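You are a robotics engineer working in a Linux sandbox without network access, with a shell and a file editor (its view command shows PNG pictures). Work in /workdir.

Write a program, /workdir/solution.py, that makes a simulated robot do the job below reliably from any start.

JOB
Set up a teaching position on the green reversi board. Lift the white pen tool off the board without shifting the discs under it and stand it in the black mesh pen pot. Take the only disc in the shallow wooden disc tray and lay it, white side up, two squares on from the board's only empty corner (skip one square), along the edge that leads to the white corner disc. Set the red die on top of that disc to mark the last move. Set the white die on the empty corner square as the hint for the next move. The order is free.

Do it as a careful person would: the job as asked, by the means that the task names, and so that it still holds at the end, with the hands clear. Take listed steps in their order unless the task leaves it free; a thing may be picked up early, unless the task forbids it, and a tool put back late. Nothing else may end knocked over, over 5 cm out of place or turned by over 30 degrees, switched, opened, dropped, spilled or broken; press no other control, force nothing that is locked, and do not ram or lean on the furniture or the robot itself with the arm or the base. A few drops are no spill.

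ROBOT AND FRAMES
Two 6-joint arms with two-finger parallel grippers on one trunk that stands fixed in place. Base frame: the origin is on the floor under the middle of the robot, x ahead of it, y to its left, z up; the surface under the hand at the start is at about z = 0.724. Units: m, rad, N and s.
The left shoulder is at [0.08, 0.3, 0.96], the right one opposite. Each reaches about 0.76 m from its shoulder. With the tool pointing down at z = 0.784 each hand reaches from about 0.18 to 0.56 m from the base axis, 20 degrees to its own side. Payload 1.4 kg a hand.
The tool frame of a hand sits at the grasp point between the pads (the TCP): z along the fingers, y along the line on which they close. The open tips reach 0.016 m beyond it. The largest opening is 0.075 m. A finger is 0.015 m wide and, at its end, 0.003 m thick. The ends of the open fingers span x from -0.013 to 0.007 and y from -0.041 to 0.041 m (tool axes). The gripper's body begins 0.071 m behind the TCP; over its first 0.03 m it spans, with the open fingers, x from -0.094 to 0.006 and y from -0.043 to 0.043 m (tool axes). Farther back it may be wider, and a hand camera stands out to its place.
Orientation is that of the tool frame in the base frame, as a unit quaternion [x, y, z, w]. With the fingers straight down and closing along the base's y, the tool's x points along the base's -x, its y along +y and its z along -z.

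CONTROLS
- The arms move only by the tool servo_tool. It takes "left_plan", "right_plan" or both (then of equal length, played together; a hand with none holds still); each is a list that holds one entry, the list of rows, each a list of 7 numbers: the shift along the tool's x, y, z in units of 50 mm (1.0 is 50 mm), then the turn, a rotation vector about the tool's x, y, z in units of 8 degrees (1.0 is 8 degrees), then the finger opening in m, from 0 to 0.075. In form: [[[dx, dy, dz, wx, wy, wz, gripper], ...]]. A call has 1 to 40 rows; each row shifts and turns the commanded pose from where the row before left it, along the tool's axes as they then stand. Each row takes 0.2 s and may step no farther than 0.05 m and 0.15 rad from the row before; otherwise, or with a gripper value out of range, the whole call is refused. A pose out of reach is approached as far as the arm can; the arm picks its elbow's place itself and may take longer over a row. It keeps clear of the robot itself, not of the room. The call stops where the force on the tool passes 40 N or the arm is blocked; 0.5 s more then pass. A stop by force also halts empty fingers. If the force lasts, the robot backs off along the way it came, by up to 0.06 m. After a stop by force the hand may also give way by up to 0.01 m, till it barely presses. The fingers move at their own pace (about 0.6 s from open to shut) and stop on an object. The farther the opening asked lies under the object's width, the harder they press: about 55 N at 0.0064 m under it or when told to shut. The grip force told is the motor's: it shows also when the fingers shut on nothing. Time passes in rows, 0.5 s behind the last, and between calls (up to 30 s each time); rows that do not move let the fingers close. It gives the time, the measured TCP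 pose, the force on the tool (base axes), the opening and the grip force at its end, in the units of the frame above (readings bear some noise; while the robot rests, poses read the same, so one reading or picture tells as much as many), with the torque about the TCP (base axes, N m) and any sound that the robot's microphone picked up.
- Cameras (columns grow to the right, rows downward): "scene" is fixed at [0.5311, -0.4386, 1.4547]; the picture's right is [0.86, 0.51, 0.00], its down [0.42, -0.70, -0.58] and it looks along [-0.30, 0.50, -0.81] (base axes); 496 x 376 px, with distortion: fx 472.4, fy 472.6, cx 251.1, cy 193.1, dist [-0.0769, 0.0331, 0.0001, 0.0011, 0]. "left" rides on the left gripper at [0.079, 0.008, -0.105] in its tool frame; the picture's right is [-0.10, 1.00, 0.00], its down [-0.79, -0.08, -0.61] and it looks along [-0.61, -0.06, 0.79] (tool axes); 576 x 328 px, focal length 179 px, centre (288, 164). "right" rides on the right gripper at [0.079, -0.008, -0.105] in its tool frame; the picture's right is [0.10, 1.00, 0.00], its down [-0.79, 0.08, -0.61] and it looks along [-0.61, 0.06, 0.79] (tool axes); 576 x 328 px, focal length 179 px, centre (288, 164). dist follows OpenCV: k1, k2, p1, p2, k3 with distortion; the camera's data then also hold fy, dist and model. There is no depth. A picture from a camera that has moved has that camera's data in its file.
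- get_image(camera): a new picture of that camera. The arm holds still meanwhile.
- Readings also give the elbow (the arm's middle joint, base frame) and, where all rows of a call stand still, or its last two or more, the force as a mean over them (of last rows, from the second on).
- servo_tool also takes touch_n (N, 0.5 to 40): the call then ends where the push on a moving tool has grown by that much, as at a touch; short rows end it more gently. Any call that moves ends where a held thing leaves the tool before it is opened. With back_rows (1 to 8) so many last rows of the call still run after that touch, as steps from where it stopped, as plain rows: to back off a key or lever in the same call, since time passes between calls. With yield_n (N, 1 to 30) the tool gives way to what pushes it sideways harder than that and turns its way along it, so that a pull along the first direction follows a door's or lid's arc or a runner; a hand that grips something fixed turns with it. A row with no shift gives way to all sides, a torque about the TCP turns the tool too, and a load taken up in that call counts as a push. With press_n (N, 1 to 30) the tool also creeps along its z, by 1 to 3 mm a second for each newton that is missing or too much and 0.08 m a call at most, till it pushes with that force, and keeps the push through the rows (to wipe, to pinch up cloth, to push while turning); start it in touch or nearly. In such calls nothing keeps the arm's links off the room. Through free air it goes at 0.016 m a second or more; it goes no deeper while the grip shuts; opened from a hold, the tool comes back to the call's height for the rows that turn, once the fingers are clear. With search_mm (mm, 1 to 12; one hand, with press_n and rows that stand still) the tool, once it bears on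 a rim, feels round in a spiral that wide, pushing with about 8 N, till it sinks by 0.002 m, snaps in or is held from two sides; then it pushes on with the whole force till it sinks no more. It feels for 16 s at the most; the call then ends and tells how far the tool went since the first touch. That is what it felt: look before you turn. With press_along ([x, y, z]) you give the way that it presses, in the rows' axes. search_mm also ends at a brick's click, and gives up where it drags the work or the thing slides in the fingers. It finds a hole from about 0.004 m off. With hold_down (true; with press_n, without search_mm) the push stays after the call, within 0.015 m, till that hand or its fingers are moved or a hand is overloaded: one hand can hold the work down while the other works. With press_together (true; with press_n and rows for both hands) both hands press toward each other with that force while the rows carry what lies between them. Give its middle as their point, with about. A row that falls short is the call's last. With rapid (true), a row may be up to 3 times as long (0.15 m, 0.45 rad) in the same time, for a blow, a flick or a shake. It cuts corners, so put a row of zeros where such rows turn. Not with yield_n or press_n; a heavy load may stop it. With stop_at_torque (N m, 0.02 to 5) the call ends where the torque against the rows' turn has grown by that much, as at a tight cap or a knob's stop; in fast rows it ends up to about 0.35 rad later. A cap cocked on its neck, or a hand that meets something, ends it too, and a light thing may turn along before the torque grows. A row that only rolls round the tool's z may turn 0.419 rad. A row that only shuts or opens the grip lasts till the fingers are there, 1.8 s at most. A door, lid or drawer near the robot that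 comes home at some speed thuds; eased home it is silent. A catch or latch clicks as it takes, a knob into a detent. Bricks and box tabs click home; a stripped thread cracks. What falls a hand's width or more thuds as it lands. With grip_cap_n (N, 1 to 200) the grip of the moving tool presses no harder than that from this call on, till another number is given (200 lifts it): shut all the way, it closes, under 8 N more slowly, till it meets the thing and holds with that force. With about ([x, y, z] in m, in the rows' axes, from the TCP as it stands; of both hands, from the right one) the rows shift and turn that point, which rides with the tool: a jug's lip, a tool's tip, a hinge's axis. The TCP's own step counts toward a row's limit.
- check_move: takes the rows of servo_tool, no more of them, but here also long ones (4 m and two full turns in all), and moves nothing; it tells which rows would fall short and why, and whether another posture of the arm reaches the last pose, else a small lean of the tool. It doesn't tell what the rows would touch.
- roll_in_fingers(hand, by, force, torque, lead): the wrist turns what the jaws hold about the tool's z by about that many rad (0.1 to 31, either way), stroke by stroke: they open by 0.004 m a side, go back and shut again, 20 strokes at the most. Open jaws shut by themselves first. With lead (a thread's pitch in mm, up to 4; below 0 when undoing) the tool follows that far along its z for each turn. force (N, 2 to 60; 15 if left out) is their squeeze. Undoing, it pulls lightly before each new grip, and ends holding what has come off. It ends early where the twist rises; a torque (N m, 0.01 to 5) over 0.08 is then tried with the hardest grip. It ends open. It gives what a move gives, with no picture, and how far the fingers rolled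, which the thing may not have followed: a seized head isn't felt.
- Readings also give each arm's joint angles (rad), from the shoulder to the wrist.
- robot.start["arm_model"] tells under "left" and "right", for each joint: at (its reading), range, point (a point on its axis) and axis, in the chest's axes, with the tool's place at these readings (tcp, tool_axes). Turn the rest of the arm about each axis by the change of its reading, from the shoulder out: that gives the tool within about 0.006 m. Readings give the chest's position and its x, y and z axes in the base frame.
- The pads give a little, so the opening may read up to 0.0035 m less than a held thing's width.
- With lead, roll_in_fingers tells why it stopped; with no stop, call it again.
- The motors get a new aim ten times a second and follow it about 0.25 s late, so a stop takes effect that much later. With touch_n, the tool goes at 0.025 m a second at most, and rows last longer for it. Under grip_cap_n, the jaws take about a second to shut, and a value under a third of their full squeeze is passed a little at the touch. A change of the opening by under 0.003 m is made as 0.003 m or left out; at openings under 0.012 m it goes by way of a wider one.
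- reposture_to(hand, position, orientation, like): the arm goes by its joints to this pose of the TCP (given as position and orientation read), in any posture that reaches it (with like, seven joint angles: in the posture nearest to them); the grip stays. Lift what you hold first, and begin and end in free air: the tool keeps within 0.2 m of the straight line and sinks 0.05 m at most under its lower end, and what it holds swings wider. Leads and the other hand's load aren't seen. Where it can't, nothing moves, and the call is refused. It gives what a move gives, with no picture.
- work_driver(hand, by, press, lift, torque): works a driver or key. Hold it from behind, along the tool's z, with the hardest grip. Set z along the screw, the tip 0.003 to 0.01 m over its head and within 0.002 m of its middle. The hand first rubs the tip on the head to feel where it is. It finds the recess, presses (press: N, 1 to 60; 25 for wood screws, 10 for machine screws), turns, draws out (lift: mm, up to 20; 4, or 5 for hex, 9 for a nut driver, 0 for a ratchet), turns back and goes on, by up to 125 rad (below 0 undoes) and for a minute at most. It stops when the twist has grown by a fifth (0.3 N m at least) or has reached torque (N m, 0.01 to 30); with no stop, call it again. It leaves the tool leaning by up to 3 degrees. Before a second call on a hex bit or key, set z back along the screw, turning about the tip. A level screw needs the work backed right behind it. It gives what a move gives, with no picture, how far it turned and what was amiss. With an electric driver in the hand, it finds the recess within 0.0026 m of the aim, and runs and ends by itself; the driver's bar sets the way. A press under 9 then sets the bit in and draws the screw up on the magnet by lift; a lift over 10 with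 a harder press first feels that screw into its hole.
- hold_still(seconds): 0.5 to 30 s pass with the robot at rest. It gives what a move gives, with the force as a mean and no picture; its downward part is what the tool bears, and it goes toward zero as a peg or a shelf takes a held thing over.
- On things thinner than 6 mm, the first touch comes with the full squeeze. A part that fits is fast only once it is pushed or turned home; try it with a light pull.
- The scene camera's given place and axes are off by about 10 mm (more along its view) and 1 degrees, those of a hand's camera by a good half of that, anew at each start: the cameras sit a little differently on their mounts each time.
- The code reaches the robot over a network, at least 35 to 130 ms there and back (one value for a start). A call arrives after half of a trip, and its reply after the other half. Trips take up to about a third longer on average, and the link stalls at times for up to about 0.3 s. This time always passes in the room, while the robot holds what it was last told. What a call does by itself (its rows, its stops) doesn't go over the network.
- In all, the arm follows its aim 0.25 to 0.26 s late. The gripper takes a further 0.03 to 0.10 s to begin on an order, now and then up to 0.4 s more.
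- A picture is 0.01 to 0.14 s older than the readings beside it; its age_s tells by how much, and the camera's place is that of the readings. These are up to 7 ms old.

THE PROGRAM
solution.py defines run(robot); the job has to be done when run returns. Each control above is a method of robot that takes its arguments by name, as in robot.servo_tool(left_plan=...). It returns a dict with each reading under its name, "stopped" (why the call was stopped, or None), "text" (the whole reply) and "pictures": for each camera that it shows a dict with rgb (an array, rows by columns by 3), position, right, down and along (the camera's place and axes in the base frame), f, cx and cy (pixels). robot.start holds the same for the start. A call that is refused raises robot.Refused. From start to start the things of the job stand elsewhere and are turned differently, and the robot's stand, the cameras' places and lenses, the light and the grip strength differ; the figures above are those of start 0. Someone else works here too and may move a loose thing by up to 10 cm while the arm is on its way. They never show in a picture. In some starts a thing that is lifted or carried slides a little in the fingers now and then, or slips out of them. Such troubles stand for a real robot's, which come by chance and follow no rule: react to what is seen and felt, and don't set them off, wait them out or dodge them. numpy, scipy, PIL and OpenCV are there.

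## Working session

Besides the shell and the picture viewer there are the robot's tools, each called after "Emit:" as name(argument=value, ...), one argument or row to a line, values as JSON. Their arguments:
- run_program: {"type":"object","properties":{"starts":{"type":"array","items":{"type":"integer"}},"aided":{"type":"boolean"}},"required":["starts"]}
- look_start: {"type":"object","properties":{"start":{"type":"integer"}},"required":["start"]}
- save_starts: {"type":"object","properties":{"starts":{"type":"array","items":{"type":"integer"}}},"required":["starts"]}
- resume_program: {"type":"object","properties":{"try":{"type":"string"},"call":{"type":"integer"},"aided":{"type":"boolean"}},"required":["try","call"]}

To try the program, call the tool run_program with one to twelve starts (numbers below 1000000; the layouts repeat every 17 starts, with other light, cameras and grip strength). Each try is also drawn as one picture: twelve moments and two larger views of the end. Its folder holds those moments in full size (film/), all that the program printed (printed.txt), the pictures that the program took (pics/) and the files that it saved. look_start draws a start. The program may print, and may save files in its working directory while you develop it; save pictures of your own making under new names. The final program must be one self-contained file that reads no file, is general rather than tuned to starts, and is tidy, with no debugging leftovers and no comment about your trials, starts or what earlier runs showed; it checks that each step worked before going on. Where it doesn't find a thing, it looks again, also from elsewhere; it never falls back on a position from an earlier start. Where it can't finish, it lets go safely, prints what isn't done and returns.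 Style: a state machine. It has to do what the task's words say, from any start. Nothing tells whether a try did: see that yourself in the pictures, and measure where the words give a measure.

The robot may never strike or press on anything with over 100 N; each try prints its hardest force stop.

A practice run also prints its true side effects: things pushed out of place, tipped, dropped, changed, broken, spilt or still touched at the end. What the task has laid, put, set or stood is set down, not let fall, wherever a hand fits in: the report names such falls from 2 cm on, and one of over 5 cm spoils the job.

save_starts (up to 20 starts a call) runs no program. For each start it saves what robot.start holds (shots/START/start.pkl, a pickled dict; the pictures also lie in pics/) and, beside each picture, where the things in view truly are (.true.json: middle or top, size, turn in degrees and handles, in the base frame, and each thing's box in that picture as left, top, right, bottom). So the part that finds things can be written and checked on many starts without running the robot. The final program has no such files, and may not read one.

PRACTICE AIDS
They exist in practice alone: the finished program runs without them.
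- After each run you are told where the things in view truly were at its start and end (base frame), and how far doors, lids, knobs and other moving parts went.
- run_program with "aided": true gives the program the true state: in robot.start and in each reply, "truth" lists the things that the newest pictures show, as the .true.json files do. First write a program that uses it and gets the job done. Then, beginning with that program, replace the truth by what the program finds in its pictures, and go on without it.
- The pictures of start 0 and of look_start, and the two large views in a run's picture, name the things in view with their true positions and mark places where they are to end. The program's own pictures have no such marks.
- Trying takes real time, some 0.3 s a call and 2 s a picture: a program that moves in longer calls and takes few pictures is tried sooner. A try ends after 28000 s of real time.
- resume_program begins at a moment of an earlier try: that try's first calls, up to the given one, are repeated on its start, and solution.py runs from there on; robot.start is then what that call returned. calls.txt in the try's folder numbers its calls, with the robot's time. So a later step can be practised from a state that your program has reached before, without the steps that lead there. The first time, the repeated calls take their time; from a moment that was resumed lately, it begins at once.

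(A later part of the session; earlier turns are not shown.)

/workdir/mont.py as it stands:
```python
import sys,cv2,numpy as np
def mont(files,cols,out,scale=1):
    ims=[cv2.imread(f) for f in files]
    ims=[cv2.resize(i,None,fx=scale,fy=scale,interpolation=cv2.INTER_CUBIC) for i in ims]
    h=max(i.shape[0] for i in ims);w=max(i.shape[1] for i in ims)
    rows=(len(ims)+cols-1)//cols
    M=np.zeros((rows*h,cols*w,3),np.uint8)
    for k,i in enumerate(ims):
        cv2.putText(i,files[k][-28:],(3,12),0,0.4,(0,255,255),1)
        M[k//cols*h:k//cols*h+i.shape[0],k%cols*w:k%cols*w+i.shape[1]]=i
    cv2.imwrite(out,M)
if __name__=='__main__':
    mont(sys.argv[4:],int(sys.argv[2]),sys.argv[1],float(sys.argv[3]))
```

View /workdir/v/a.png

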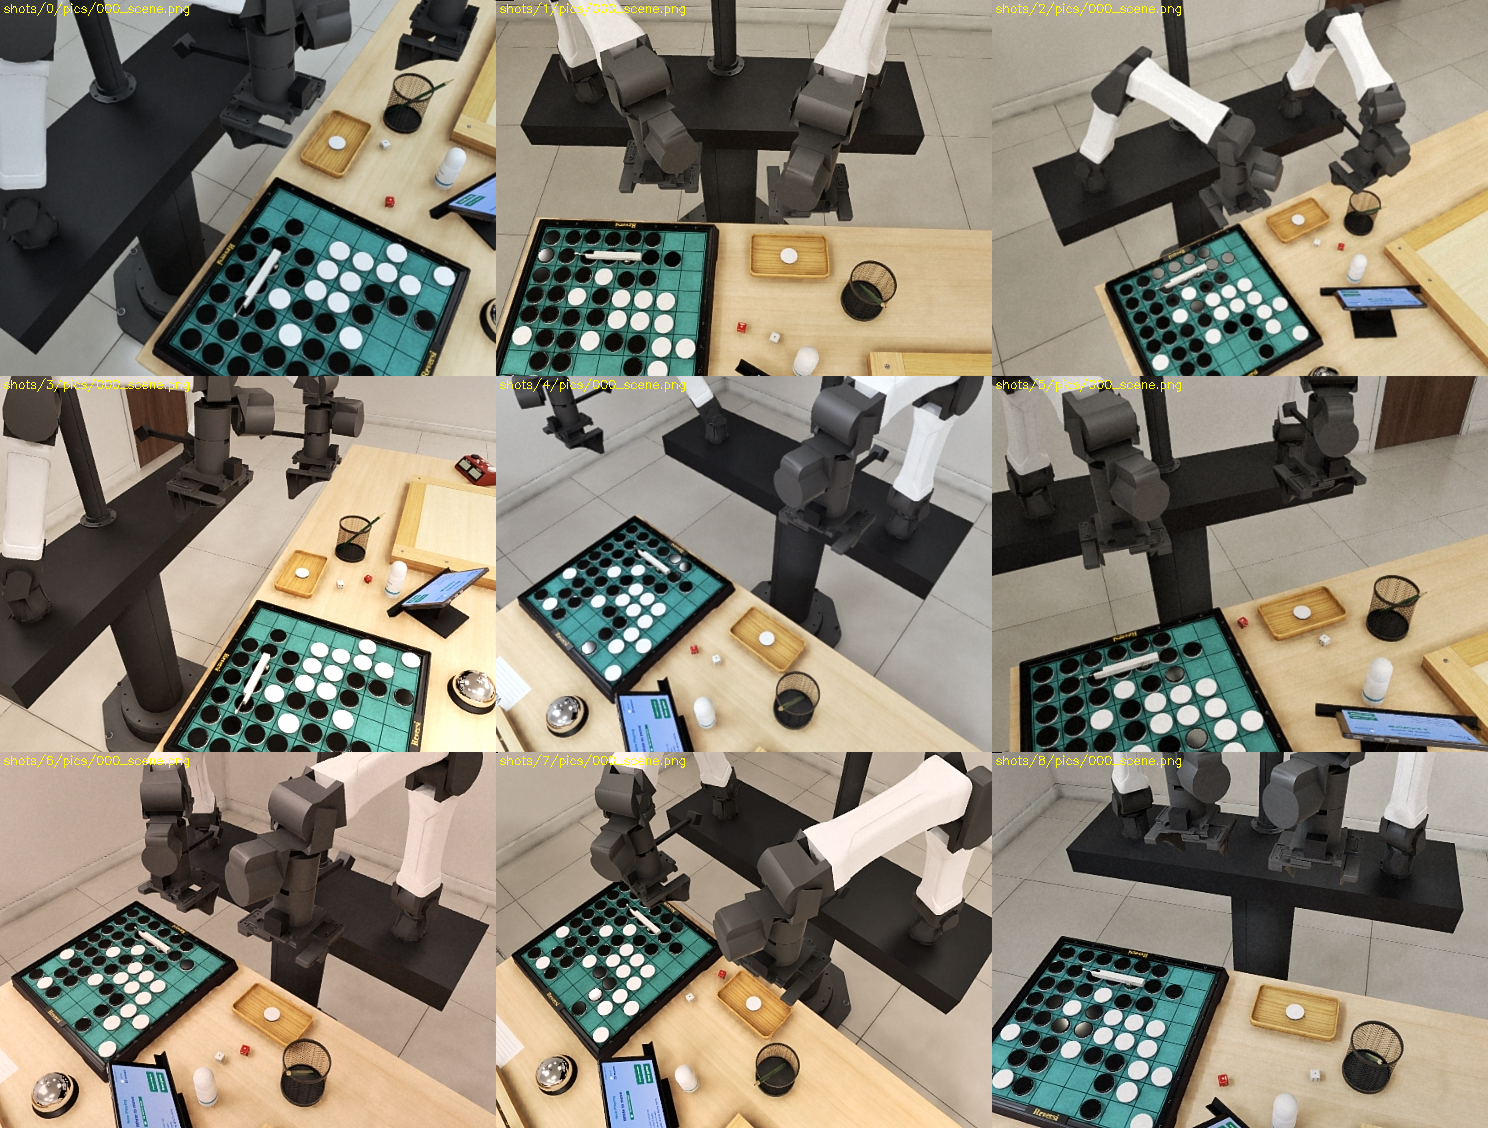

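View /workdir/v/b.png

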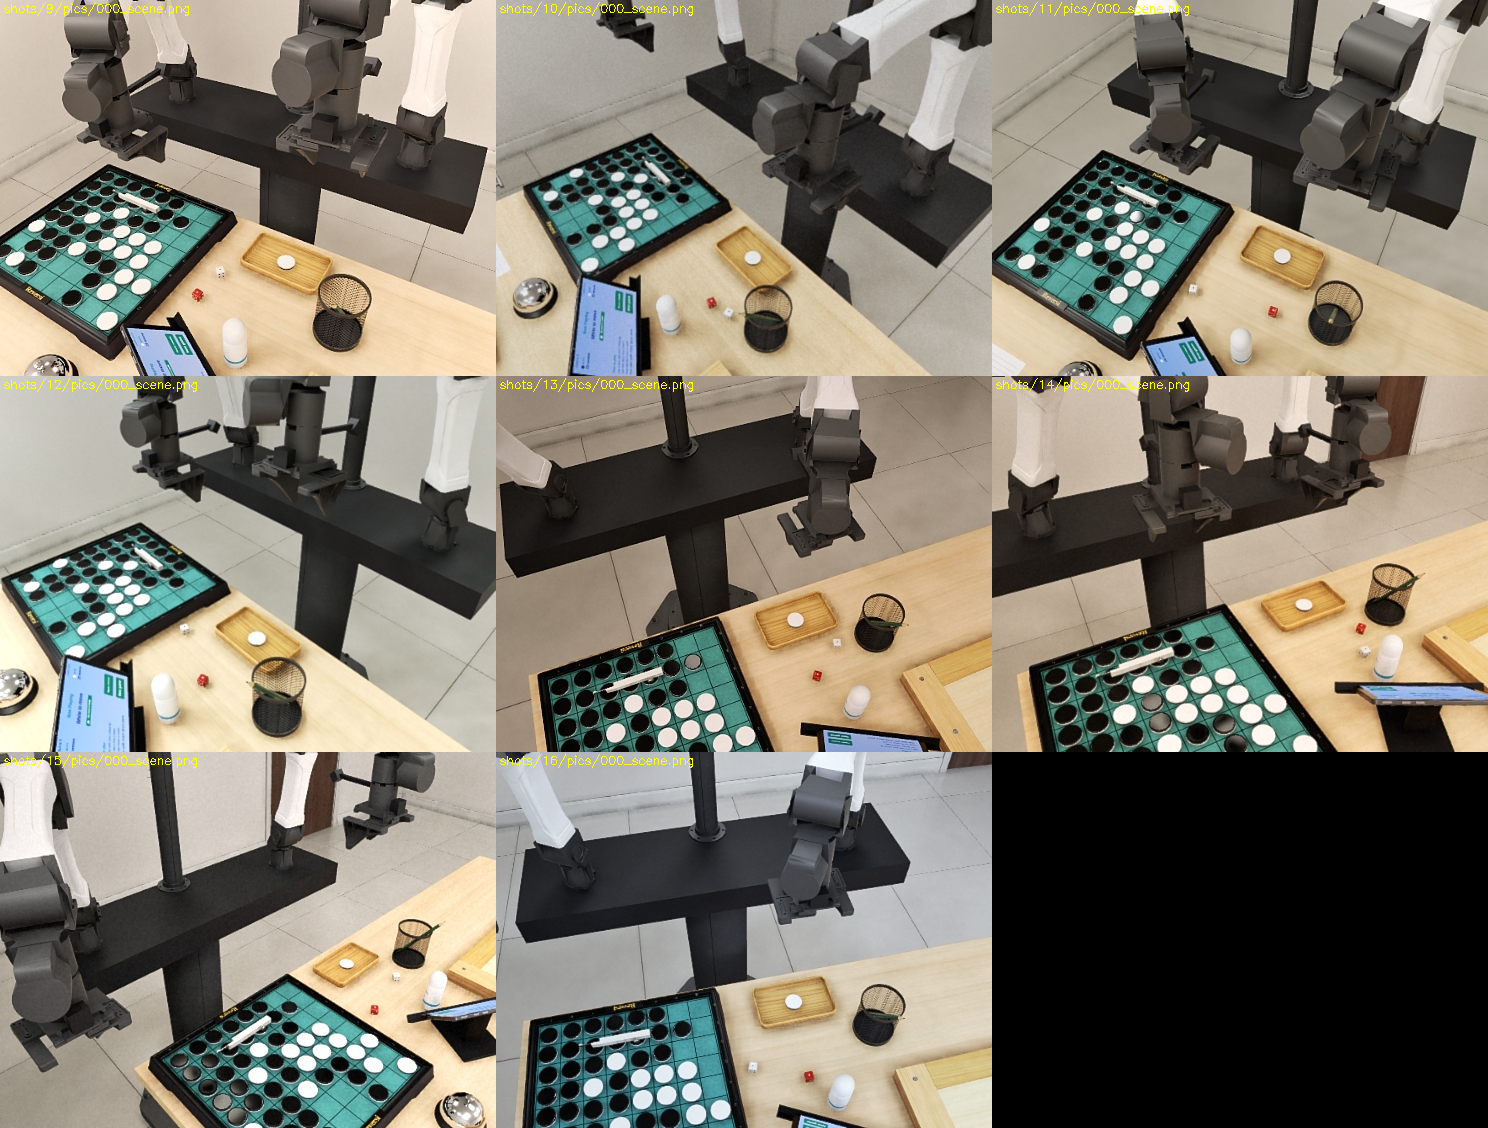

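```bash
cd /workdir; cat > tab.py <<'E'
import json,pickle,glob,sys,numpy as np
for s in sys.argv[1:]:
    T={}
    for c in ['scene','right','left']:
        for t in json.load(open(f'shots/{s}/pics/000_{c}.true.json'))['things']:
            k=(t['name'],tuple(t.get('centre',t.get('top'))))
            T[k]=t
    st=pickle.load(open(f'shots/{s}/start.pkl','rb'))
    print('==',s,'L',st['left_position'],st['left_orientation'],'R',st['right_position'],st['right_orientation'],'chest',st['chest position'], 'scene',st['pictures']['scene']['position'],st['pictures']['scene']['f'],st['pictures']['left']['f'],st['pictures']['right']['f'], st['pictures']['left']['rgb'].shape)
    for k,t in T.items():
        if t['name']=='reversi disc' and t['centre'][1]<0.05: continue
        print('   ',t['name'],k[1],t['size'],t['yaw'],t.get('tilt'),t.get('foot_top_z'))
E
python3 tab.py $(seq 0 16)
```

```text
== 0 L [0.4011, 0.3065, 0.919] [0.005, 1.0, 0.002, -0.007] R [0.2704, -0.0295, 0.9439] [-0.002, 1.0, -0.006, -0.001] chest [0.0001, 0.0002, 0.9601] scene [ 0.5311 -0.4386  1.4547] 472.4 179.0 179.0 (328, 576, 3)
    pen tool (0.369, -0.161, 0.76) [0.135, 0.02, 0.011] -90.0 0 [0.754, 0.766]
    pen pot (0.43, 0.34, 0.728) [0.055, 0.055] -90.0 None None
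    reversi disc (0.34, 0.2, 0.733) [0.034, 0.034, 0.006] -90.0 0 [0.729, 0.736]
    board square a six (0.407, 0.007, 0.748) [0.042, 0.042] -90.0 None None
    dice (0.487, 0.119, 0.732) [0.016, 0.016, 0.016] -64.0 0 [0.724, 0.74]
    dice (0.426, 0.247, 0.732) [0.016, 0.016, 0.016] -36.0 0 [0.724, 0.74]
    board square a eight (0.323, 0.007, 0.748) [0.042, 0.042] -90.0 None None
    pencil (0.447, 0.34, 0.801) [0.008, 0.007, 0.171] -90.0 35 [0.728, 0.873]
    pen pot (0.43, 0.34, 0.773) [0.08, 0.08, 0.098] -90.0 0 [0.724, 0.822]
    hand gel cap (0.558, 0.22, 0.805) [0.036, 0.036, 0.029] -70.0 0 [0.791, 0.82]
    disc tray (0.34, 0.2, 0.733) [0.16, 0.095, 0.018] -90.0 0 [0.724, 0.742]
== 1 L [0.3605, 0.157, 0.9206] [0.002, 1.0, -0.003, -0.001] R [0.3205, -0.0819, 0.9201] [-0.002, 1.0, 0.0, -0.006] chest [-0.0002, 0.0, 0.9601] scene [0.8018 0.0691 1.5402] 438.6 179.0 179.0 (328, 576, 3)
    pen tool (0.419, -0.211, 0.76) [0.135, 0.02, 0.011] -90.0 0 [0.754, 0.766]
    pen pot (0.48, 0.29, 0.728) [0.055, 0.055] -90.0 None None
    reversi disc (0.39, 0.15, 0.733) [0.034, 0.034, 0.006] -90.0 0 [0.729, 0.736]
    board square a six (0.457, -0.043, 0.748) [0.042, 0.042] -90.0 None None
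    dice (0.541, 0.059, 0.732) [0.016, 0.016, 0.016] -10.0 0 [0.724, 0.74]
    dice (0.558, 0.12, 0.732) [0.016, 0.016, 0.016] -113.0 0 [0.724, 0.74]
    board square a eight (0.373, -0.043, 0.748) [0.042, 0.042] -90.0 None None
    disc tray (0.39, 0.15, 0.733) [0.16, 0.095, 0.018] -90.0 0 [0.724, 0.742]
    pencil (0.497, 0.29, 0.801) [0.008, 0.007, 0.171] -90.0 35 [0.728, 0.873]
== 2 L [0.3916, 0.2338, 0.9203] [0.001, 1.0, 0.003, 0.003] R [0.3281, -0.0633, 0.9206] [-0.002, 1.0, -0.002, 0.004] chest [-0.0003, 0.0, 0.9599] scene [ 0.9413 -0.3836  1.7401] 472.4 179.0 179.0 (328, 576, 3)
    pen tool (0.369, -0.211, 0.76) [0.135, 0.02, 0.011] -90.0 0 [0.754, 0.766]
    pen pot (0.43, 0.29, 0.728) [0.055, 0.055] -90.0 None None
    reversi disc (0.34, 0.15, 0.733) [0.034, 0.034, 0.006] -90.0 0 [0.729, 0.736]
    board square a six (0.407, -0.043, 0.748) [0.042, 0.042] -90.0 None None
    dice (0.47, 0.198, 0.732) [0.016, 0.016, 0.016] 134.0 0 [0.724, 0.74]
    dice (0.428, 0.15, 0.732) [0.016, 0.016, 0.016] 129.0 0 [0.724, 0.74]
    board square a eight (0.323, -0.043, 0.748) [0.042, 0.042] -90.0 None None
    pencil (0.447, 0.29, 0.801) [0.008, 0.007, 0.171] -90.0 35 [0.728, 0.873]
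    pen pot (0.43, 0.29, 0.773) [0.08, 0.08, 0.098] -90.0 0 [0.724, 0.822]
== 3 L [0.3807, 0.2412, 0.9184] [0.0, 1.0, 0.001, -0.01] R [0.2697, -0.0466, 0.9995] [0.0, 1.0, 0.004, 0.003] chest [0.0001, -0.0, 0.9601] scene [ 0.6387 -0.5831  1.3474] 384.3 179.0 179.0 (328, 576, 3)
    pen tool (0.469, -0.211, 0.76) [0.135, 0.02, 0.011] -90.0 0 [0.754, 0.766]
    pen pot (0.53, 0.29, 0.728) [0.055, 0.055] -90.0 None None
    reversi disc (0.44, 0.15, 0.733) [0.034, 0.034, 0.006] -90.0 0 [0.729, 0.736]
    board square a six (0.507, -0.043, 0.748) [0.042, 0.042] -90.0 None None
    dice (0.597, 0.194, 0.732) [0.016, 0.016, 0.016] -26.0 0 [0.724, 0.74]
    dice (0.538, 0.146, 0.732) [0.016, 0.016, 0.016] 115.0 0 [0.724, 0.74]
    board square a eight (0.423, -0.043, 0.748) [0.042, 0.042] -90.0 None None
    pencil (0.547, 0.29, 0.801) [0.008, 0.007, 0.171] -90.0 35 [0.728, 0.873]
    disc tray (0.44, 0.15, 0.733) [0.16, 0.095, 0.018] -90.0 0 [0.724, 0.742]
    pen pot (0.53, 0.29, 0.773) [0.08, 0.08, 0.098] -90.0 0 [0.724, 0.822]
    hand gel cap (0.658, 0.17, 0.805) [0.036, 0.036, 0.029] -70.0 0 [0.791, 0.82]
== 4 L [0.3122, 0.2433, 1.0128] [0.0, 1.0, 0.003, 0.003] R [0.3649, -0.4727, 0.9198] [0.002, 1.0, -0.007, 0.001] chest [0.0001, 0.0001, 0.9602] scene [0.7951 0.4514 1.5176] 389.4 179.0 179.0 (328, 576, 3)
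    pen tool (0.469, -0.161, 0.76) [0.135, 0.02, 0.011] -90.0 0 [0.754, 0.766]
    pen pot (0.53, 0.34, 0.728) [0.055, 0.055] -90.0 None None
    reversi disc (0.44, 0.2, 0.733) [0.034, 0.034, 0.006] -90.0 0 [0.729, 0.736]
    board square a six (0.507, 0.007, 0.748) [0.042, 0.042] -90.0 None None
    dice (0.566, 0.094, 0.732) [0.016, 0.016, 0.016] -126.0 0 [0.724, 0.74]
    dice (0.551, 0.148, 0.732) [0.016, 0.016, 0.016] 61.0 0 [0.724, 0.74]
    board square a eight (0.423, 0.007, 0.748) [0.042, 0.042] -90.0 None None
    disc tray (0.44, 0.2, 0.733) [0.16, 0.095, 0.018] -90.0 0 [0.724, 0.742]
== 5 L [0.3544, 0.1749, 0.9546] [0.001, 1.0, 0.0, 0.004] R [0.3654, -0.148, 0.9206] [-0.001, 1.0, 0.004, 0.001] chest [0.0001, 0.0, 0.96] scene [ 0.9832 -0.1774  1.3664] 446.7 179.0 179.0 (328, 576, 3)
    pen tool (0.469, -0.211, 0.76) [0.135, 0.02, 0.011] -90.0 0 [0.754, 0.766]
    pen pot (0.53, 0.29, 0.728) [0.055, 0.055] -90.0 None None
    reversi disc (0.44, 0.15, 0.733) [0.034, 0.034, 0.006] -90.0 0 [0.729, 0.736]
    board square a six (0.507, -0.043, 0.748) [0.042, 0.042] -90.0 None None
    dice (0.421, 0.031, 0.732) [0.016, 0.016, 0.016] -73.0 0 [0.724, 0.74]
    dice (0.521, 0.155, 0.732) [0.016, 0.016, 0.016] 110.0 0 [0.724, 0.74]
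    board square a eight (0.423, -0.043, 0.748) [0.042, 0.042] -90.0 None None
== 6 L [0.3368, 0.2057, 0.969] [0.0, 1.0, 0.004, -0.002] R [0.3264, -0.0726, 0.9201] [-0.002, 1.0, -0.003, 0.003] chest [0.0001, 0.0001, 0.9599] scene [0.7411 0.4287 1.4017] 385.8 179.0 179.0 (328, 576, 3)
    pen tool (0.369, -0.211, 0.76) [0.135, 0.02, 0.011] -90.0 0 [0.754, 0.766]
    pen pot (0.43, 0.29, 0.728) [0.055, 0.055] -90.0 None None
    reversi disc (0.34, 0.15, 0.733) [0.034, 0.034, 0.006] -90.0 0 [0.729, 0.736]
    board square a six (0.407, -0.043, 0.748) [0.042, 0.042] -90.0 None None
    dice (0.443, 0.162, 0.732) [0.016, 0.016, 0.016] -69.0 0 [0.724, 0.74]
    dice (0.486, 0.134, 0.732) [0.016, 0.016, 0.016] 9.0 0 [0.724, 0.74]
    board square a eight (0.323, -0.043, 0.748) [0.042, 0.042] -90.0 None None
== 7 L [0.359, 0.1648, 0.9554] [0.0, 1.0, 0.003, 0.002] R [0.3629, -0.152, 0.9204] [-0.002, 1.0, 0.003, 0.0] chest [0.0001, -0.0, 0.96] scene [0.645  0.3355 1.5275] 373.4 179.0 179.0 (328, 576, 3)
    pen tool (0.419, -0.261, 0.76) [0.135, 0.02, 0.011] -90.0 0 [0.754, 0.766]
    pen pot (0.48, 0.24, 0.728) [0.055, 0.055] -90.0 None None
    reversi disc (0.39, 0.1, 0.733) [0.034, 0.034, 0.006] -90.0 0 [0.729, 0.736]
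    board square a six (0.457, -0.093, 0.748) [0.042, 0.042] -90.0 None None
    dice (0.384, -0.006, 0.732) [0.016, 0.016, 0.016] -67.0 0 [0.724, 0.74]
    dice (0.477, -0.018, 0.732) [0.016, 0.016, 0.016] -12.0 0 [0.724, 0.74]
    board square a eight (0.373, -0.093, 0.748) [0.042, 0.042] -90.0 None None
== 8 L [0.297, 0.1535, 0.9933] [0.003, 1.0, 0.003, 0.002] R [0.2636, -0.0677, 0.9848] [-0.002, 1.0, -0.007, -0.001] chest [0.0, -0.0, 0.9601] scene [0.8985 0.1844 1.4379] 447.1 179.0 179.0 (328, 576, 3)
    pen tool (0.419, -0.211, 0.76) [0.135, 0.02, 0.011] -90.0 0 [0.754, 0.766]
    pen pot (0.48, 0.29, 0.728) [0.055, 0.055] -90.0 None None
    reversi disc (0.39, 0.15, 0.733) [0.034, 0.034, 0.006] -90.0 0 [0.729, 0.736]
    board square a six (0.457, -0.043, 0.748) [0.042, 0.042] -90.0 None None
    dice (0.559, 0.058, 0.732) [0.016, 0.016, 0.016] 116.0 0 [0.724, 0.74]
    dice (0.511, 0.206, 0.732) [0.016, 0.016, 0.016] -166.0 0 [0.724, 0.74]
    board square a eight (0.373, -0.043, 0.748) [0.042, 0.042] -90.0 None None
    disc tray (0.39, 0.15, 0.733) [0.16, 0.095, 0.018] -90.0 0 [0.724, 0.742]
    pencil (0.497, 0.29, 0.801) [0.008, 0.007, 0.171] -90.0 35 [0.728, 0.873]
== 9 L [0.3291, 0.2195, 0.9846] [0.001, 1.0, 0.003, 0.002] R [0.3732, -0.1296, 0.9207] [-0.001, 1.0, 0.005, 0.003] chest [-0.0, 0.0001, 0.9599] scene [0.8487 0.3684 1.3349] 419.3 179.0 179.0 (328, 576, 3)
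    pen tool (0.369, -0.211, 0.76) [0.135, 0.02, 0.011] -90.0 0 [0.754, 0.766]
    pen pot (0.43, 0.29, 0.728) [0.055, 0.055] -90.0 None None
    reversi disc (0.34, 0.15, 0.733) [0.034, 0.034, 0.006] -90.0 0 [0.729, 0.736]
    board square a six (0.407, -0.043, 0.748) [0.042, 0.042] -90.0 None None
    dice (0.49, 0.048, 0.732) [0.016, 0.016, 0.016] -94.0 0 [0.724, 0.74]
    dice (0.424, 0.053, 0.732) [0.016, 0.016, 0.016] -132.0 0 [0.724, 0.74]
    board square a eight (0.323, -0.043, 0.748) [0.042, 0.042] -90.0 None None
== 10 L [0.3136, 0.2404, 0.9519] [0.0, 1.0, 0.003, 0.001] R [0.2884, -0.4241, 1.0006] [0.001, 1.0, -0.003, 0.001] chest [0.0001, -0.0, 0.9599] scene [0.7246 0.5153 1.4027] 380.3 179.0 179.0 (328, 576, 3)
    pen tool (0.419, -0.211, 0.76) [0.135, 0.02, 0.011] -90.0 0 [0.754, 0.766]
    pen pot (0.48, 0.29, 0.728) [0.055, 0.055] -90.0 None None
    reversi disc (0.39, 0.15, 0.733) [0.034, 0.034, 0.006] -90.0 0 [0.729, 0.736]
    board square a six (0.457, -0.043, 0.748) [0.042, 0.042] -90.0 None None
    dice (0.523, 0.18, 0.732) [0.016, 0.016, 0.016] -104.0 0 [0.724, 0.74]
    dice (0.511, 0.22, 0.732) [0.016, 0.016, 0.016] -159.0 0 [0.724, 0.74]
    board square a eight (0.373, -0.043, 0.748) [0.042, 0.042] -90.0 None None
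    pencil (0.497, 0.29, 0.801) [0.008, 0.007, 0.171] -90.0 35 [0.728, 0.873]
    disc tray (0.39, 0.15, 0.733) [0.16, 0.095, 0.018] -90.0 0 [0.724, 0.742]
    pen pot (0.48, 0.29, 0.773) [0.08, 0.08, 0.098] -90.0 0 [0.724, 0.822]
== 11 L [0.3211, 0.2316, 0.9985] [0.0, 1.0, 0.002, 0.002] R [0.3276, -0.0656, 0.9204] [-0.002, 1.0, -0.001, 0.003] chest [0.0, -0.0001, 0.96] scene [0.7695 0.2848 1.468 ] 412.4 179.0 179.0 (328, 576, 3)
    pen tool (0.369, -0.211, 0.76) [0.135, 0.02, 0.011] -90.0 0 [0.754, 0.766]
    pen pot (0.43, 0.29, 0.728) [0.055, 0.055] -90.0 None None
    reversi disc (0.34, 0.15, 0.733) [0.034, 0.034, 0.006] -90.0 0 [0.729, 0.736]
    board square a six (0.407, -0.043, 0.748) [0.042, 0.042] -90.0 None None
    dice (0.46, 0.186, 0.732) [0.016, 0.016, 0.016] 8.0 0 [0.724, 0.74]
    dice (0.492, 0.029, 0.732) [0.016, 0.016, 0.016] -72.0 0 [0.724, 0.74]
    board square a eight (0.323, -0.043, 0.748) [0.042, 0.042] -90.0 None None
== 12 L [0.298, 0.1488, 0.9783] [0.003, 1.0, 0.007, -0.004] R [0.3628, -0.1531, 0.9207] [-0.001, 1.0, 0.004, 0.001] chest [-0.0, 0.0003, 0.9601] scene [0.8207 0.5409 1.3063] 398.9 179.0 179.0 (328, 576, 3)
    pen tool (0.469, -0.211, 0.76) [0.135, 0.02, 0.011] -90.0 0 [0.754, 0.766]
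    pen pot (0.53, 0.29, 0.728) [0.055, 0.055] -90.0 None None
    reversi disc (0.44, 0.15, 0.733) [0.034, 0.034, 0.006] -90.0 0 [0.729, 0.736]
    board square a six (0.507, -0.043, 0.748) [0.042, 0.042] -90.0 None None
    dice (0.578, 0.157, 0.732) [0.016, 0.016, 0.016] -69.0 0 [0.724, 0.74]
    dice (0.527, 0.032, 0.732) [0.016, 0.016, 0.016] -105.0 0 [0.724, 0.74]
    board square a eight (0.423, -0.043, 0.748) [0.042, 0.042] -90.0 None None
== 13 L [0.3684, 0.1431, 0.9205] [0.002, 1.0, 0.003, 0.003] R [0.341, -0.5161, 0.9194] [0.002, 1.0, -0.007, 0.002] chest [-0.0, 0.0, 0.96] scene [ 0.9026 -0.1729  1.5965] 472.4 179.0 179.0 (328, 576, 3)
    pen tool (0.469, -0.261, 0.76) [0.135, 0.02, 0.011] -90.0 0 [0.754, 0.766]
    pen pot (0.53, 0.24, 0.728) [0.055, 0.055] -90.0 None None
    reversi disc (0.44, 0.1, 0.733) [0.034, 0.034, 0.006] -90.0 0 [0.729, 0.736]
    board square a six (0.507, -0.093, 0.748) [0.042, 0.042] -90.0 None None
    dice (0.572, 0.087, 0.732) [0.016, 0.016, 0.016] 50.0 0 [0.724, 0.74]
    dice (0.522, 0.156, 0.732) [0.016, 0.016, 0.016] -110.0 0 [0.724, 0.74]
    board square a eight (0.423, -0.093, 0.748) [0.042, 0.042] -90.0 None None
    disc tray (0.44, 0.1, 0.733) [0.16, 0.095, 0.018] -90.0 0 [0.724, 0.742]
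    pencil (0.547, 0.24, 0.801) [0.008, 0.007, 0.171] -90.0 35 [0.728, 0.873]
    pen pot (0.53, 0.24, 0.773) [0.08, 0.08, 0.098] -90.0 0 [0.724, 0.822]
== 14 L [0.3137, 0.236, 0.9193] [0.002, 1.0, 0.004, -0.008] R [0.3211, -0.0861, 0.9473] [-0.001, 1.0, 0.005, 0.0] chest [-0.0, -0.0001, 0.9599] scene [ 0.9383 -0.2802  1.3243] 443.2 179.0 179.0 (328, 576, 3)
    pen tool (0.419, -0.211, 0.76) [0.135, 0.02, 0.011] -90.0 0 [0.754, 0.766]
    pen pot (0.48, 0.29, 0.728) [0.055, 0.055] -90.0 None None
    reversi disc (0.39, 0.15, 0.733) [0.034, 0.034, 0.006] -90.0 0 [0.729, 0.736]
    board square a six (0.457, -0.043, 0.748) [0.042, 0.042] -90.0 None None
    dice (0.5, 0.21, 0.732) [0.016, 0.016, 0.016] 30.0 0 [0.724, 0.74]
    dice (0.552, 0.176, 0.732) [0.016, 0.016, 0.016] -7.0 0 [0.724, 0.74]
    board square a eight (0.373, -0.043, 0.748) [0.042, 0.042] -90.0 None None
    disc tray (0.39, 0.15, 0.733) [0.16, 0.095, 0.018] -90.0 0 [0.724, 0.742]
    pencil (0.497, 0.29, 0.801) [0.008, 0.007, 0.171] -90.0 35 [0.728, 0.873]
    pen pot (0.48, 0.29, 0.773) [0.08, 0.08, 0.098] -90.0 0 [0.724, 0.822]
== 15 L [0.3278, 0.2741, 1.0223] [0.0, 1.0, 0.002, 0.003] R [0.3709, -0.4535, 0.9199] [0.003, 1.0, -0.008, 0.003] chest [-0.0001, -0.0, 0.9599] scene [ 0.8748 -0.5584  1.3923] 440.4 179.0 179.0 (328, 576, 3)
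    pen tool (0.419, -0.161, 0.76) [0.135, 0.02, 0.011] -90.0 0 [0.754, 0.766]
    pen pot (0.48, 0.34, 0.728) [0.055, 0.055] -90.0 None None
    reversi disc (0.39, 0.2, 0.733) [0.034, 0.034, 0.006] -90.0 0 [0.729, 0.736]
    board square a six (0.457, 0.007, 0.748) [0.042, 0.042] -90.0 None None
    dice (0.533, 0.113, 0.732) [0.016, 0.016, 0.016] 38.0 0 [0.724, 0.74]
    dice (0.502, 0.247, 0.732) [0.016, 0.016, 0.016] 142.0 0 [0.724, 0.74]
    board square a eight (0.373, 0.007, 0.748) [0.042, 0.042] -90.0 None None
    pencil (0.497, 0.34, 0.801) [0.008, 0.007, 0.171] -90.0 35 [0.728, 0.873]
== 16 L [0.3128, 0.1182, 0.9441] [0.002, 1.0, 0.002, 0.003] R [0.2623, -0.4659, 0.959] [0.001, 1.0, -0.006, -0.002] chest [-0.0, 0.0001, 0.9601] scene [ 0.8818 -0.1071  1.5514] 472.4 179.0 179.0 (328, 576, 3)
    pen tool (0.419, -0.261, 0.76) [0.135, 0.02, 0.011] -90.0 0 [0.754, 0.766]
    pen pot (0.48, 0.24, 0.728) [0.055, 0.055] -90.0 None None
    reversi disc (0.39, 0.1, 0.733) [0.034, 0.034, 0.006] -90.0 0 [0.729, 0.736]
    board square a six (0.457, -0.093, 0.748) [0.042, 0.042] -90.0 None None
    dice (0.554, 0.083, 0.732) [0.016, 0.016, 0.016] -1.0 0 [0.724, 0.74]
    dice (0.513, -0.014, 0.732) [0.016, 0.016, 0.016] 160.0 0 [0.724, 0.74]
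    board square a eight (0.373, -0.093, 0.748) [0.042, 0.042] -90.0 None None
    disc tray (0.39, 0.1, 0.733) [0.16, 0.095, 0.018] -90.0 0 [0.724, 0.742]
    pencil (0.497, 0.24, 0.801) [0.008, 0.007, 0.171] -90.0 35 [0.728, 0.873]
    pen pot (0.48, 0.24, 0.773) [0.08, 0.08, 0.098] -90.0 0 [0.724, 0.822]
```

```bash
cd /workdir; python3 mont.py v/a.png 3 1 shots/{0,1,2,3,4,5}/pics/000_{left,right}.png
```

```text
(no output)
```

View /workdir/v/a.png

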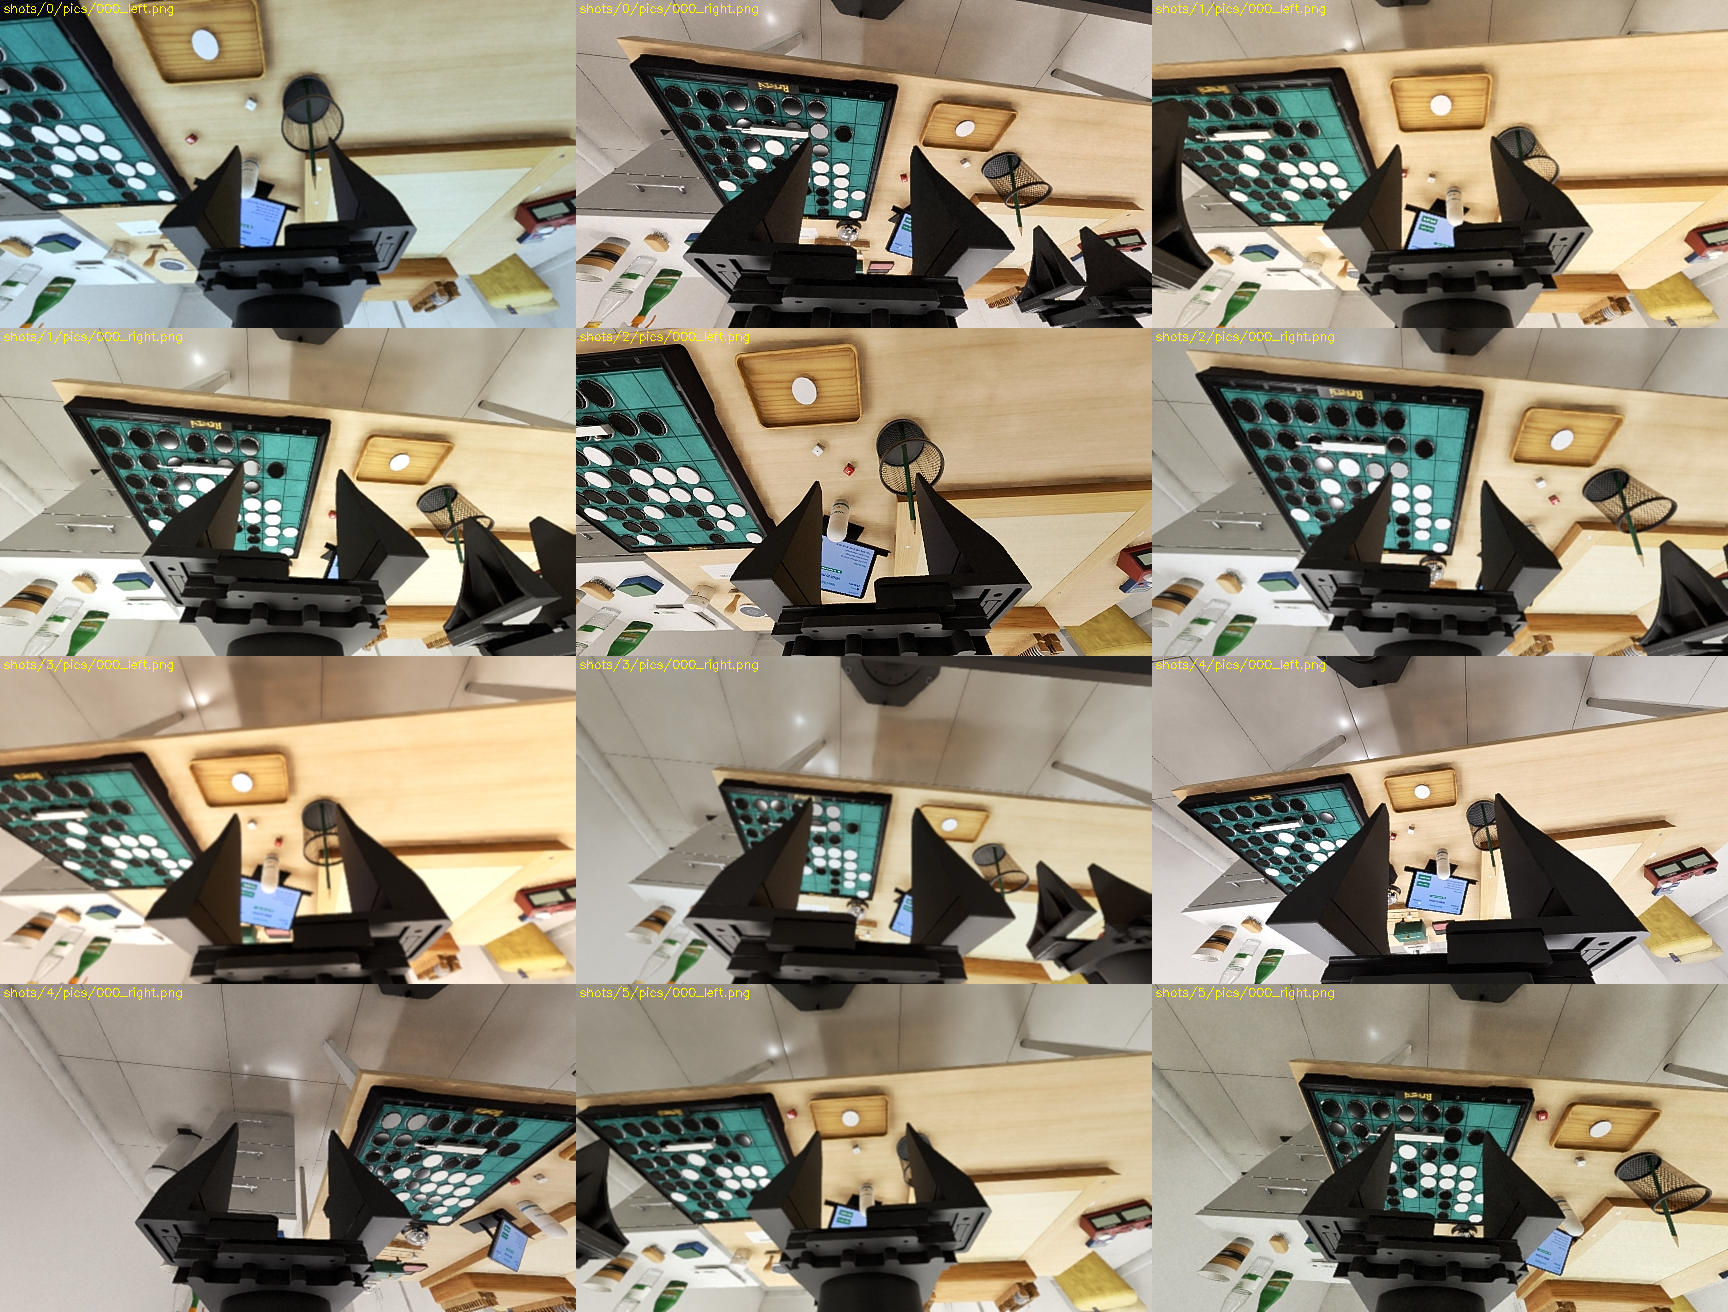

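```bash
cd /workdir; cat > an1.py <<'E'
import json,pickle,numpy as np
from scipy.spatial.transform import Rotation as Rot
np.set_printoptions(precision=4,suppress=True,linewidth=200)
for s in range(17):
    st=pickle.load(open(f'shots/{s}/start.pkl','rb'))
    for h in ['left','right']:
        R=Rot.from_quat(st[h+'_orientation']).as_matrix();p=np.array(st[h+'_position'])
        c=st['pictures'][h]
        print(s,h,R.T@(c['position']-p),R.T@c['right'],R.T@c['along'],c['f'],c['cx'],c['cy'],c.get('dist'))
    print('   scene',st['pictures']['scene'].get('dist'),st['pictures']['scene'].get('model'),st['pictures']['scene']['rgb'].shape)
E
python3 an1.py
python3 - <<'E'
import cv2
a=cv2.imread('/workdir/shots/2/pics/000_right.png')[20:240,40:500]
cv2.imwrite('/workdir/v/a.png',cv2.resize(a,None,fx=3.5,fy=3.5,interpolation=cv2.INTER_CUBIC))
E
```

```text
0 left [ 0.0797  0.0079 -0.105 ] [-0.0983  0.9951 -0.0011] [-0.6086 -0.0593  0.7912] 179.0 288.0 164.0 None
0 right [ 0.0781 -0.0084 -0.1048] [0.0983 0.9952 0.0005] [-0.6083  0.0597  0.7914] 179.0 288.0 164.0 None
   scene [-0.0769  0.0331  0.0001  0.0011  0.    ] radial (376, 496, 3)
1 left [ 0.0796  0.0075 -0.1047] [-0.099   0.995  -0.0011] [-0.6108 -0.0599  0.7896] 179.0 288.0 164.0 None
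1 right [ 0.0811 -0.0073 -0.1033] [ 0.0954  0.9954 -0.    ] [-0.61    0.0585  0.7902] 179.0 288.0 164.0 None
   scene [-0.0769  0.0331  0.0001  0.0011  0.    ] radial (376, 496, 3)
2 left [ 0.0789  0.0069 -0.1049] [-0.0979  0.9952  0.0027] [-0.6081 -0.0619  0.7915] 179.0 288.0 164.0 None
2 right [ 0.0794 -0.0065 -0.105 ] [0.097  0.9953 0.0012] [-0.6078  0.0583  0.792 ] 179.0 288.0 164.0 None
   scene [-0.0769  0.0331  0.0001  0.0011  0.    ] radial (376, 496, 3)
3 left [ 0.0796  0.0085 -0.1049] [-0.0972  0.9952 -0.0011] [-0.6126 -0.0589  0.7881] 179.0 288.0 164.0 None
3 right [ 0.0788 -0.0085 -0.1053] [0.0983 0.9951 0.0006] [-0.6111  0.0599  0.7894] 179.0 288.0 164.0 None
   scene [-0.0769  0.0331  0.0001  0.0011  0.    ] radial (376, 496, 3)
4 left [ 0.0789  0.0085 -0.105 ] [-0.0979  0.9952  0.0005] [-0.6078 -0.0601  0.7918] 179.0 288.0 164.0 None
4 right [ 0.0796 -0.009  -0.105 ] [ 0.0979  0.9952 -0.0004] [-0.6087  0.0601  0.7911] 179.0 288.0 164.0 None
   scene [-0.0769  0.0331  0.0001  0.0011  0.    ] radial (376, 496, 3)
5 left [ 0.0785  0.007  -0.1033] [-0.0995  0.995   0.0011] [-0.6113 -0.062   0.7889] 179.0 288.0 164.0 None
5 right [ 0.0786 -0.0065 -0.1051] [0.0956 0.9954 0.0008] [-0.6104  0.058   0.7899] 179.0 288.0 164.0 None
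   scene [-0.0769  0.0331  0.0001  0.0011  0.    ] radial (376, 496, 3)
6 left [ 0.0801  0.0082 -0.1046] [-0.0963  0.9953  0.0016] [-0.6099 -0.0603  0.7902] 179.0 288.0 164.0 None
6 right [ 0.0783 -0.0079 -0.1049] [0.0974 0.9952 0.0016] [-0.6108  0.0586  0.7895] 179.0 288.0 164.0 None
   scene [-0.0769  0.0331  0.0001  0.0011  0.    ] radial (376, 496, 3)
7 left [ 0.0794  0.0074 -0.1051] [-0.0963  0.9953  0.0014] [-0.6097 -0.0601  0.7903] 179.0 288.0 164.0 None
7 right [ 0.0788 -0.0069 -0.1049] [ 0.0979  0.9952 -0.0007] [-0.6096  0.0605  0.7905] 179.0 288.0 164.0 None
   scene [-0.0769  0.0331  0.0001  0.0011  0.    ] radial (376, 496, 3)
8 left [ 0.0793  0.0074 -0.105 ] [-0.0981  0.9951  0.0001] [-0.6089 -0.0601  0.791 ] 179.0 288.0 164.0 None
8 right [ 0.0789 -0.0069 -0.1048] [0.0966 0.9953 0.0001] [-0.6092  0.0591  0.7908] 179.0 288.0 164.0 None
   scene [-0.0769  0.0331  0.0001  0.0011  0.    ] radial (376, 496, 3)
9 left [ 0.0786  0.0076 -0.105 ] [-0.0977  0.9952  0.0036] [-0.6086 -0.0626  0.7912] 179.0 288.0 164.0 None
9 right [ 0.0804 -0.0072 -0.1054] [0.0964 0.9953 0.002 ] [-0.6085  0.0575  0.7916] 179.0 288.0 164.0 None
   scene [-0.0769  0.0331  0.0001  0.0011  0.    ] radial (376, 496, 3)
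10 left [ 0.0795  0.0084 -0.1052] [-0.0976  0.9952  0.0002] [-0.6083 -0.0598  0.7915] 179.0 288.0 164.0 None
10 right [ 0.0784 -0.0086 -0.1052] [ 0.0962  0.9954 -0.0021] [-0.6089  0.0605  0.791 ] 179.0 288.0 164.0 None
   scene [-0.0769  0.0331  0.0001  0.0011  0.    ] radial (376, 496, 3)
11 left [ 0.0799  0.0071 -0.1049] [-0.0966  0.9953  0.0006] [-0.6092 -0.0596  0.7907] 179.0 288.0 164.0 None
11 right [ 0.0782 -0.0072 -0.1051] [0.0974 0.9953 0.0002] [-0.6091  0.0594  0.7908] 179.0 288.0 164.0 None
   scene [-0.0769  0.0331  0.0001  0.0011  0.    ] radial (376, 496, 3)
12 left [ 0.0792  0.0069 -0.1052] [-0.0963  0.9954  0.001 ] [-0.6094 -0.0598  0.7906] 179.0 288.0 164.0 None
12 right [ 0.0793 -0.0065 -0.1052] [ 0.0981  0.9952 -0.0002] [-0.6091  0.0603  0.7907] 179.0 288.0 164.0 None
   scene [-0.0769  0.0331  0.0001  0.0011  0.    ] radial (376, 496, 3)
13 left [ 0.0783  0.0081 -0.1051] [-0.0953  0.9955  0.0002] [-0.6079 -0.0584  0.7918] 179.0 288.0 164.0 None
13 right [ 0.0803 -0.0087 -0.1051] [0.099  0.995  0.0006] [-0.6081  0.06    0.7916] 179.0 288.0 164.0 None
   scene [-0.0769  0.0331  0.0001  0.0011  0.    ] radial (376, 496, 3)
14 left [ 0.079   0.0081 -0.1049] [-0.0966  0.9953 -0.0004] [-0.6088 -0.0587  0.7911] 179.0 288.0 164.0 None
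14 right [ 0.0797 -0.0087 -0.1051] [ 0.0983  0.9952 -0.0017] [-0.6088  0.0616  0.7909] 179.0 288.0 164.0 None
   scene [-0.0769  0.0331  0.0001  0.0011  0.    ] radial (376, 496, 3)
15 left [ 0.0785  0.0071 -0.105 ] [-0.0964  0.9953  0.0007] [-0.6092 -0.0595  0.7908] 179.0 288.0 164.0 None
15 right [ 0.0797 -0.0069 -0.1051] [ 0.0986  0.9951 -0.0001] [-0.6081  0.0604  0.7915] 179.0 288.0 164.0 None
   scene [-0.0769  0.0331  0.0001  0.0011  0.    ] radial (376, 496, 3)
16 left [ 0.0789  0.0088 -0.1048] [-0.0983  0.9951  0.0001] [-0.6105 -0.0604  0.7897] 179.0 288.0 164.0 None
16 right [ 0.0798 -0.009  -0.105 ] [ 0.0966  0.9954 -0.0003] [-0.6115  0.0595  0.789 ] 179.0 288.0 164.0 None
   scene [-0.0769  0.0331  0.0001  0.0011  0.    ] radial (376, 496, 3)
```

View /workdir/v/a.png

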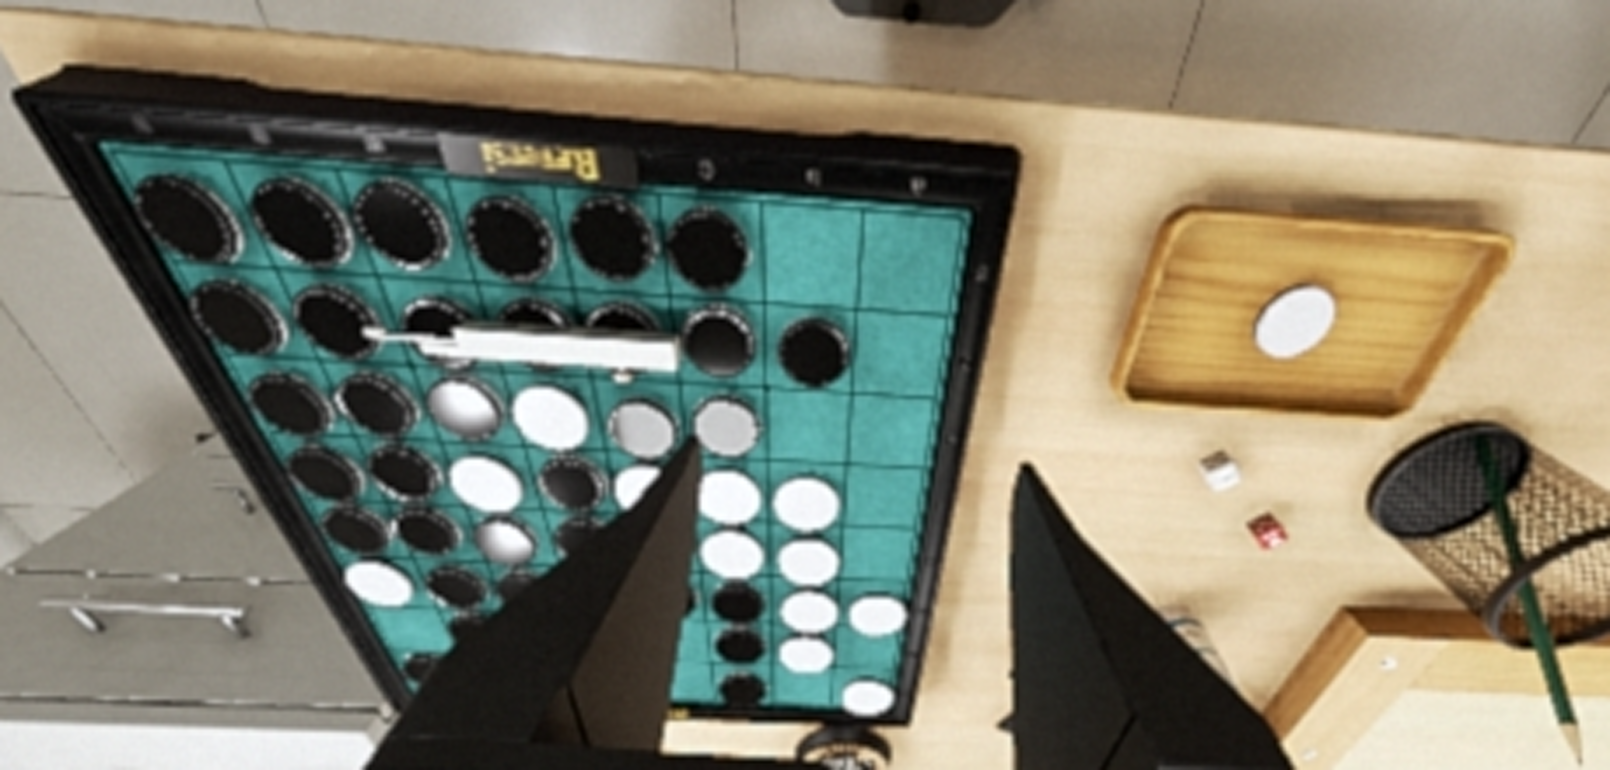

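```bash
cd /workdir; cat > solution.py <<'E'
import numpy as np, pickle, time
from scipy.spatial.transform import Rotation as Rot
np.set_printoptions(precision=4,suppress=True,linewidth=200)
def show(tag,r,h):
    R=Rot.from_quat(r[h+'_orientation'])
    print(tag,r['time'],r[h+'_position'],np.degrees((R*Rot.from_quat([0,1,0,0]).inv()).as_rotvec()),r[h+'_wrist_force'],r[h+'_moment'],r[h+'_opening'],r[h+'_grasp_force'],r['stopped'],list(r.get('pictures',{}).keys()))
def run(robot):
    h='right'
    show('start',robot.start,h)
    def sv(rows,**k):
        t=time.time()
        r=robot.servo_tool(right_plan=[rows],**k); show(str(rows[0])+'x%d'%len(rows),r,h); return r
    for i in range(3): r=sv([[0,0,0,0,0,0,.075]])
    print(r['text']); print(r.keys())
    r=sv([[-.5,0,0,0,0,0,.075]]*4)
    r=sv([[0,0,0,0,0,0,.075]])
    r=sv([[0,0,.5,0,0,0,.075]]*4)
    r=sv([[0,0,0,0,0,0,.075]])
    for i in range(4): r=sv([[0,0,.04,0,0,0,.075]])
    for i in range(4): r=sv([[0,0,-.04,0,0,0,.075]])
    for i in range(4): r=sv([[0,.04,0,0,0,0,.075]])
    for i in range(4): r=sv([[0,-.04,0,0,0,0,.075]])
    for i in range(4): r=sv([[.04,0,0,0,0,0,.075]])
    for i in range(4): r=sv([[-.04,0,0,0,0,0,.075]])
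    r=robot.get_image(camera='right'); print(r['text']); print(r.keys())
    r=robot.check_move(right_plan=[[[-4,0,0,0,0,0,.075],[-2,0,0,0,0,0,.075],[-2,0,0,0,0,0,.075]]]); print(r)
    r=robot.hold_still(seconds=0.5); print(r['text'])
    for o in [0.05,0.03,0.0]:
        r=sv([[0,0,0,0,0,0,o]])
        r=robot.get_image(camera='right')
    print([a for a in dir(robot) if not a.startswith('_')])
E
```

```text
(no output)
```

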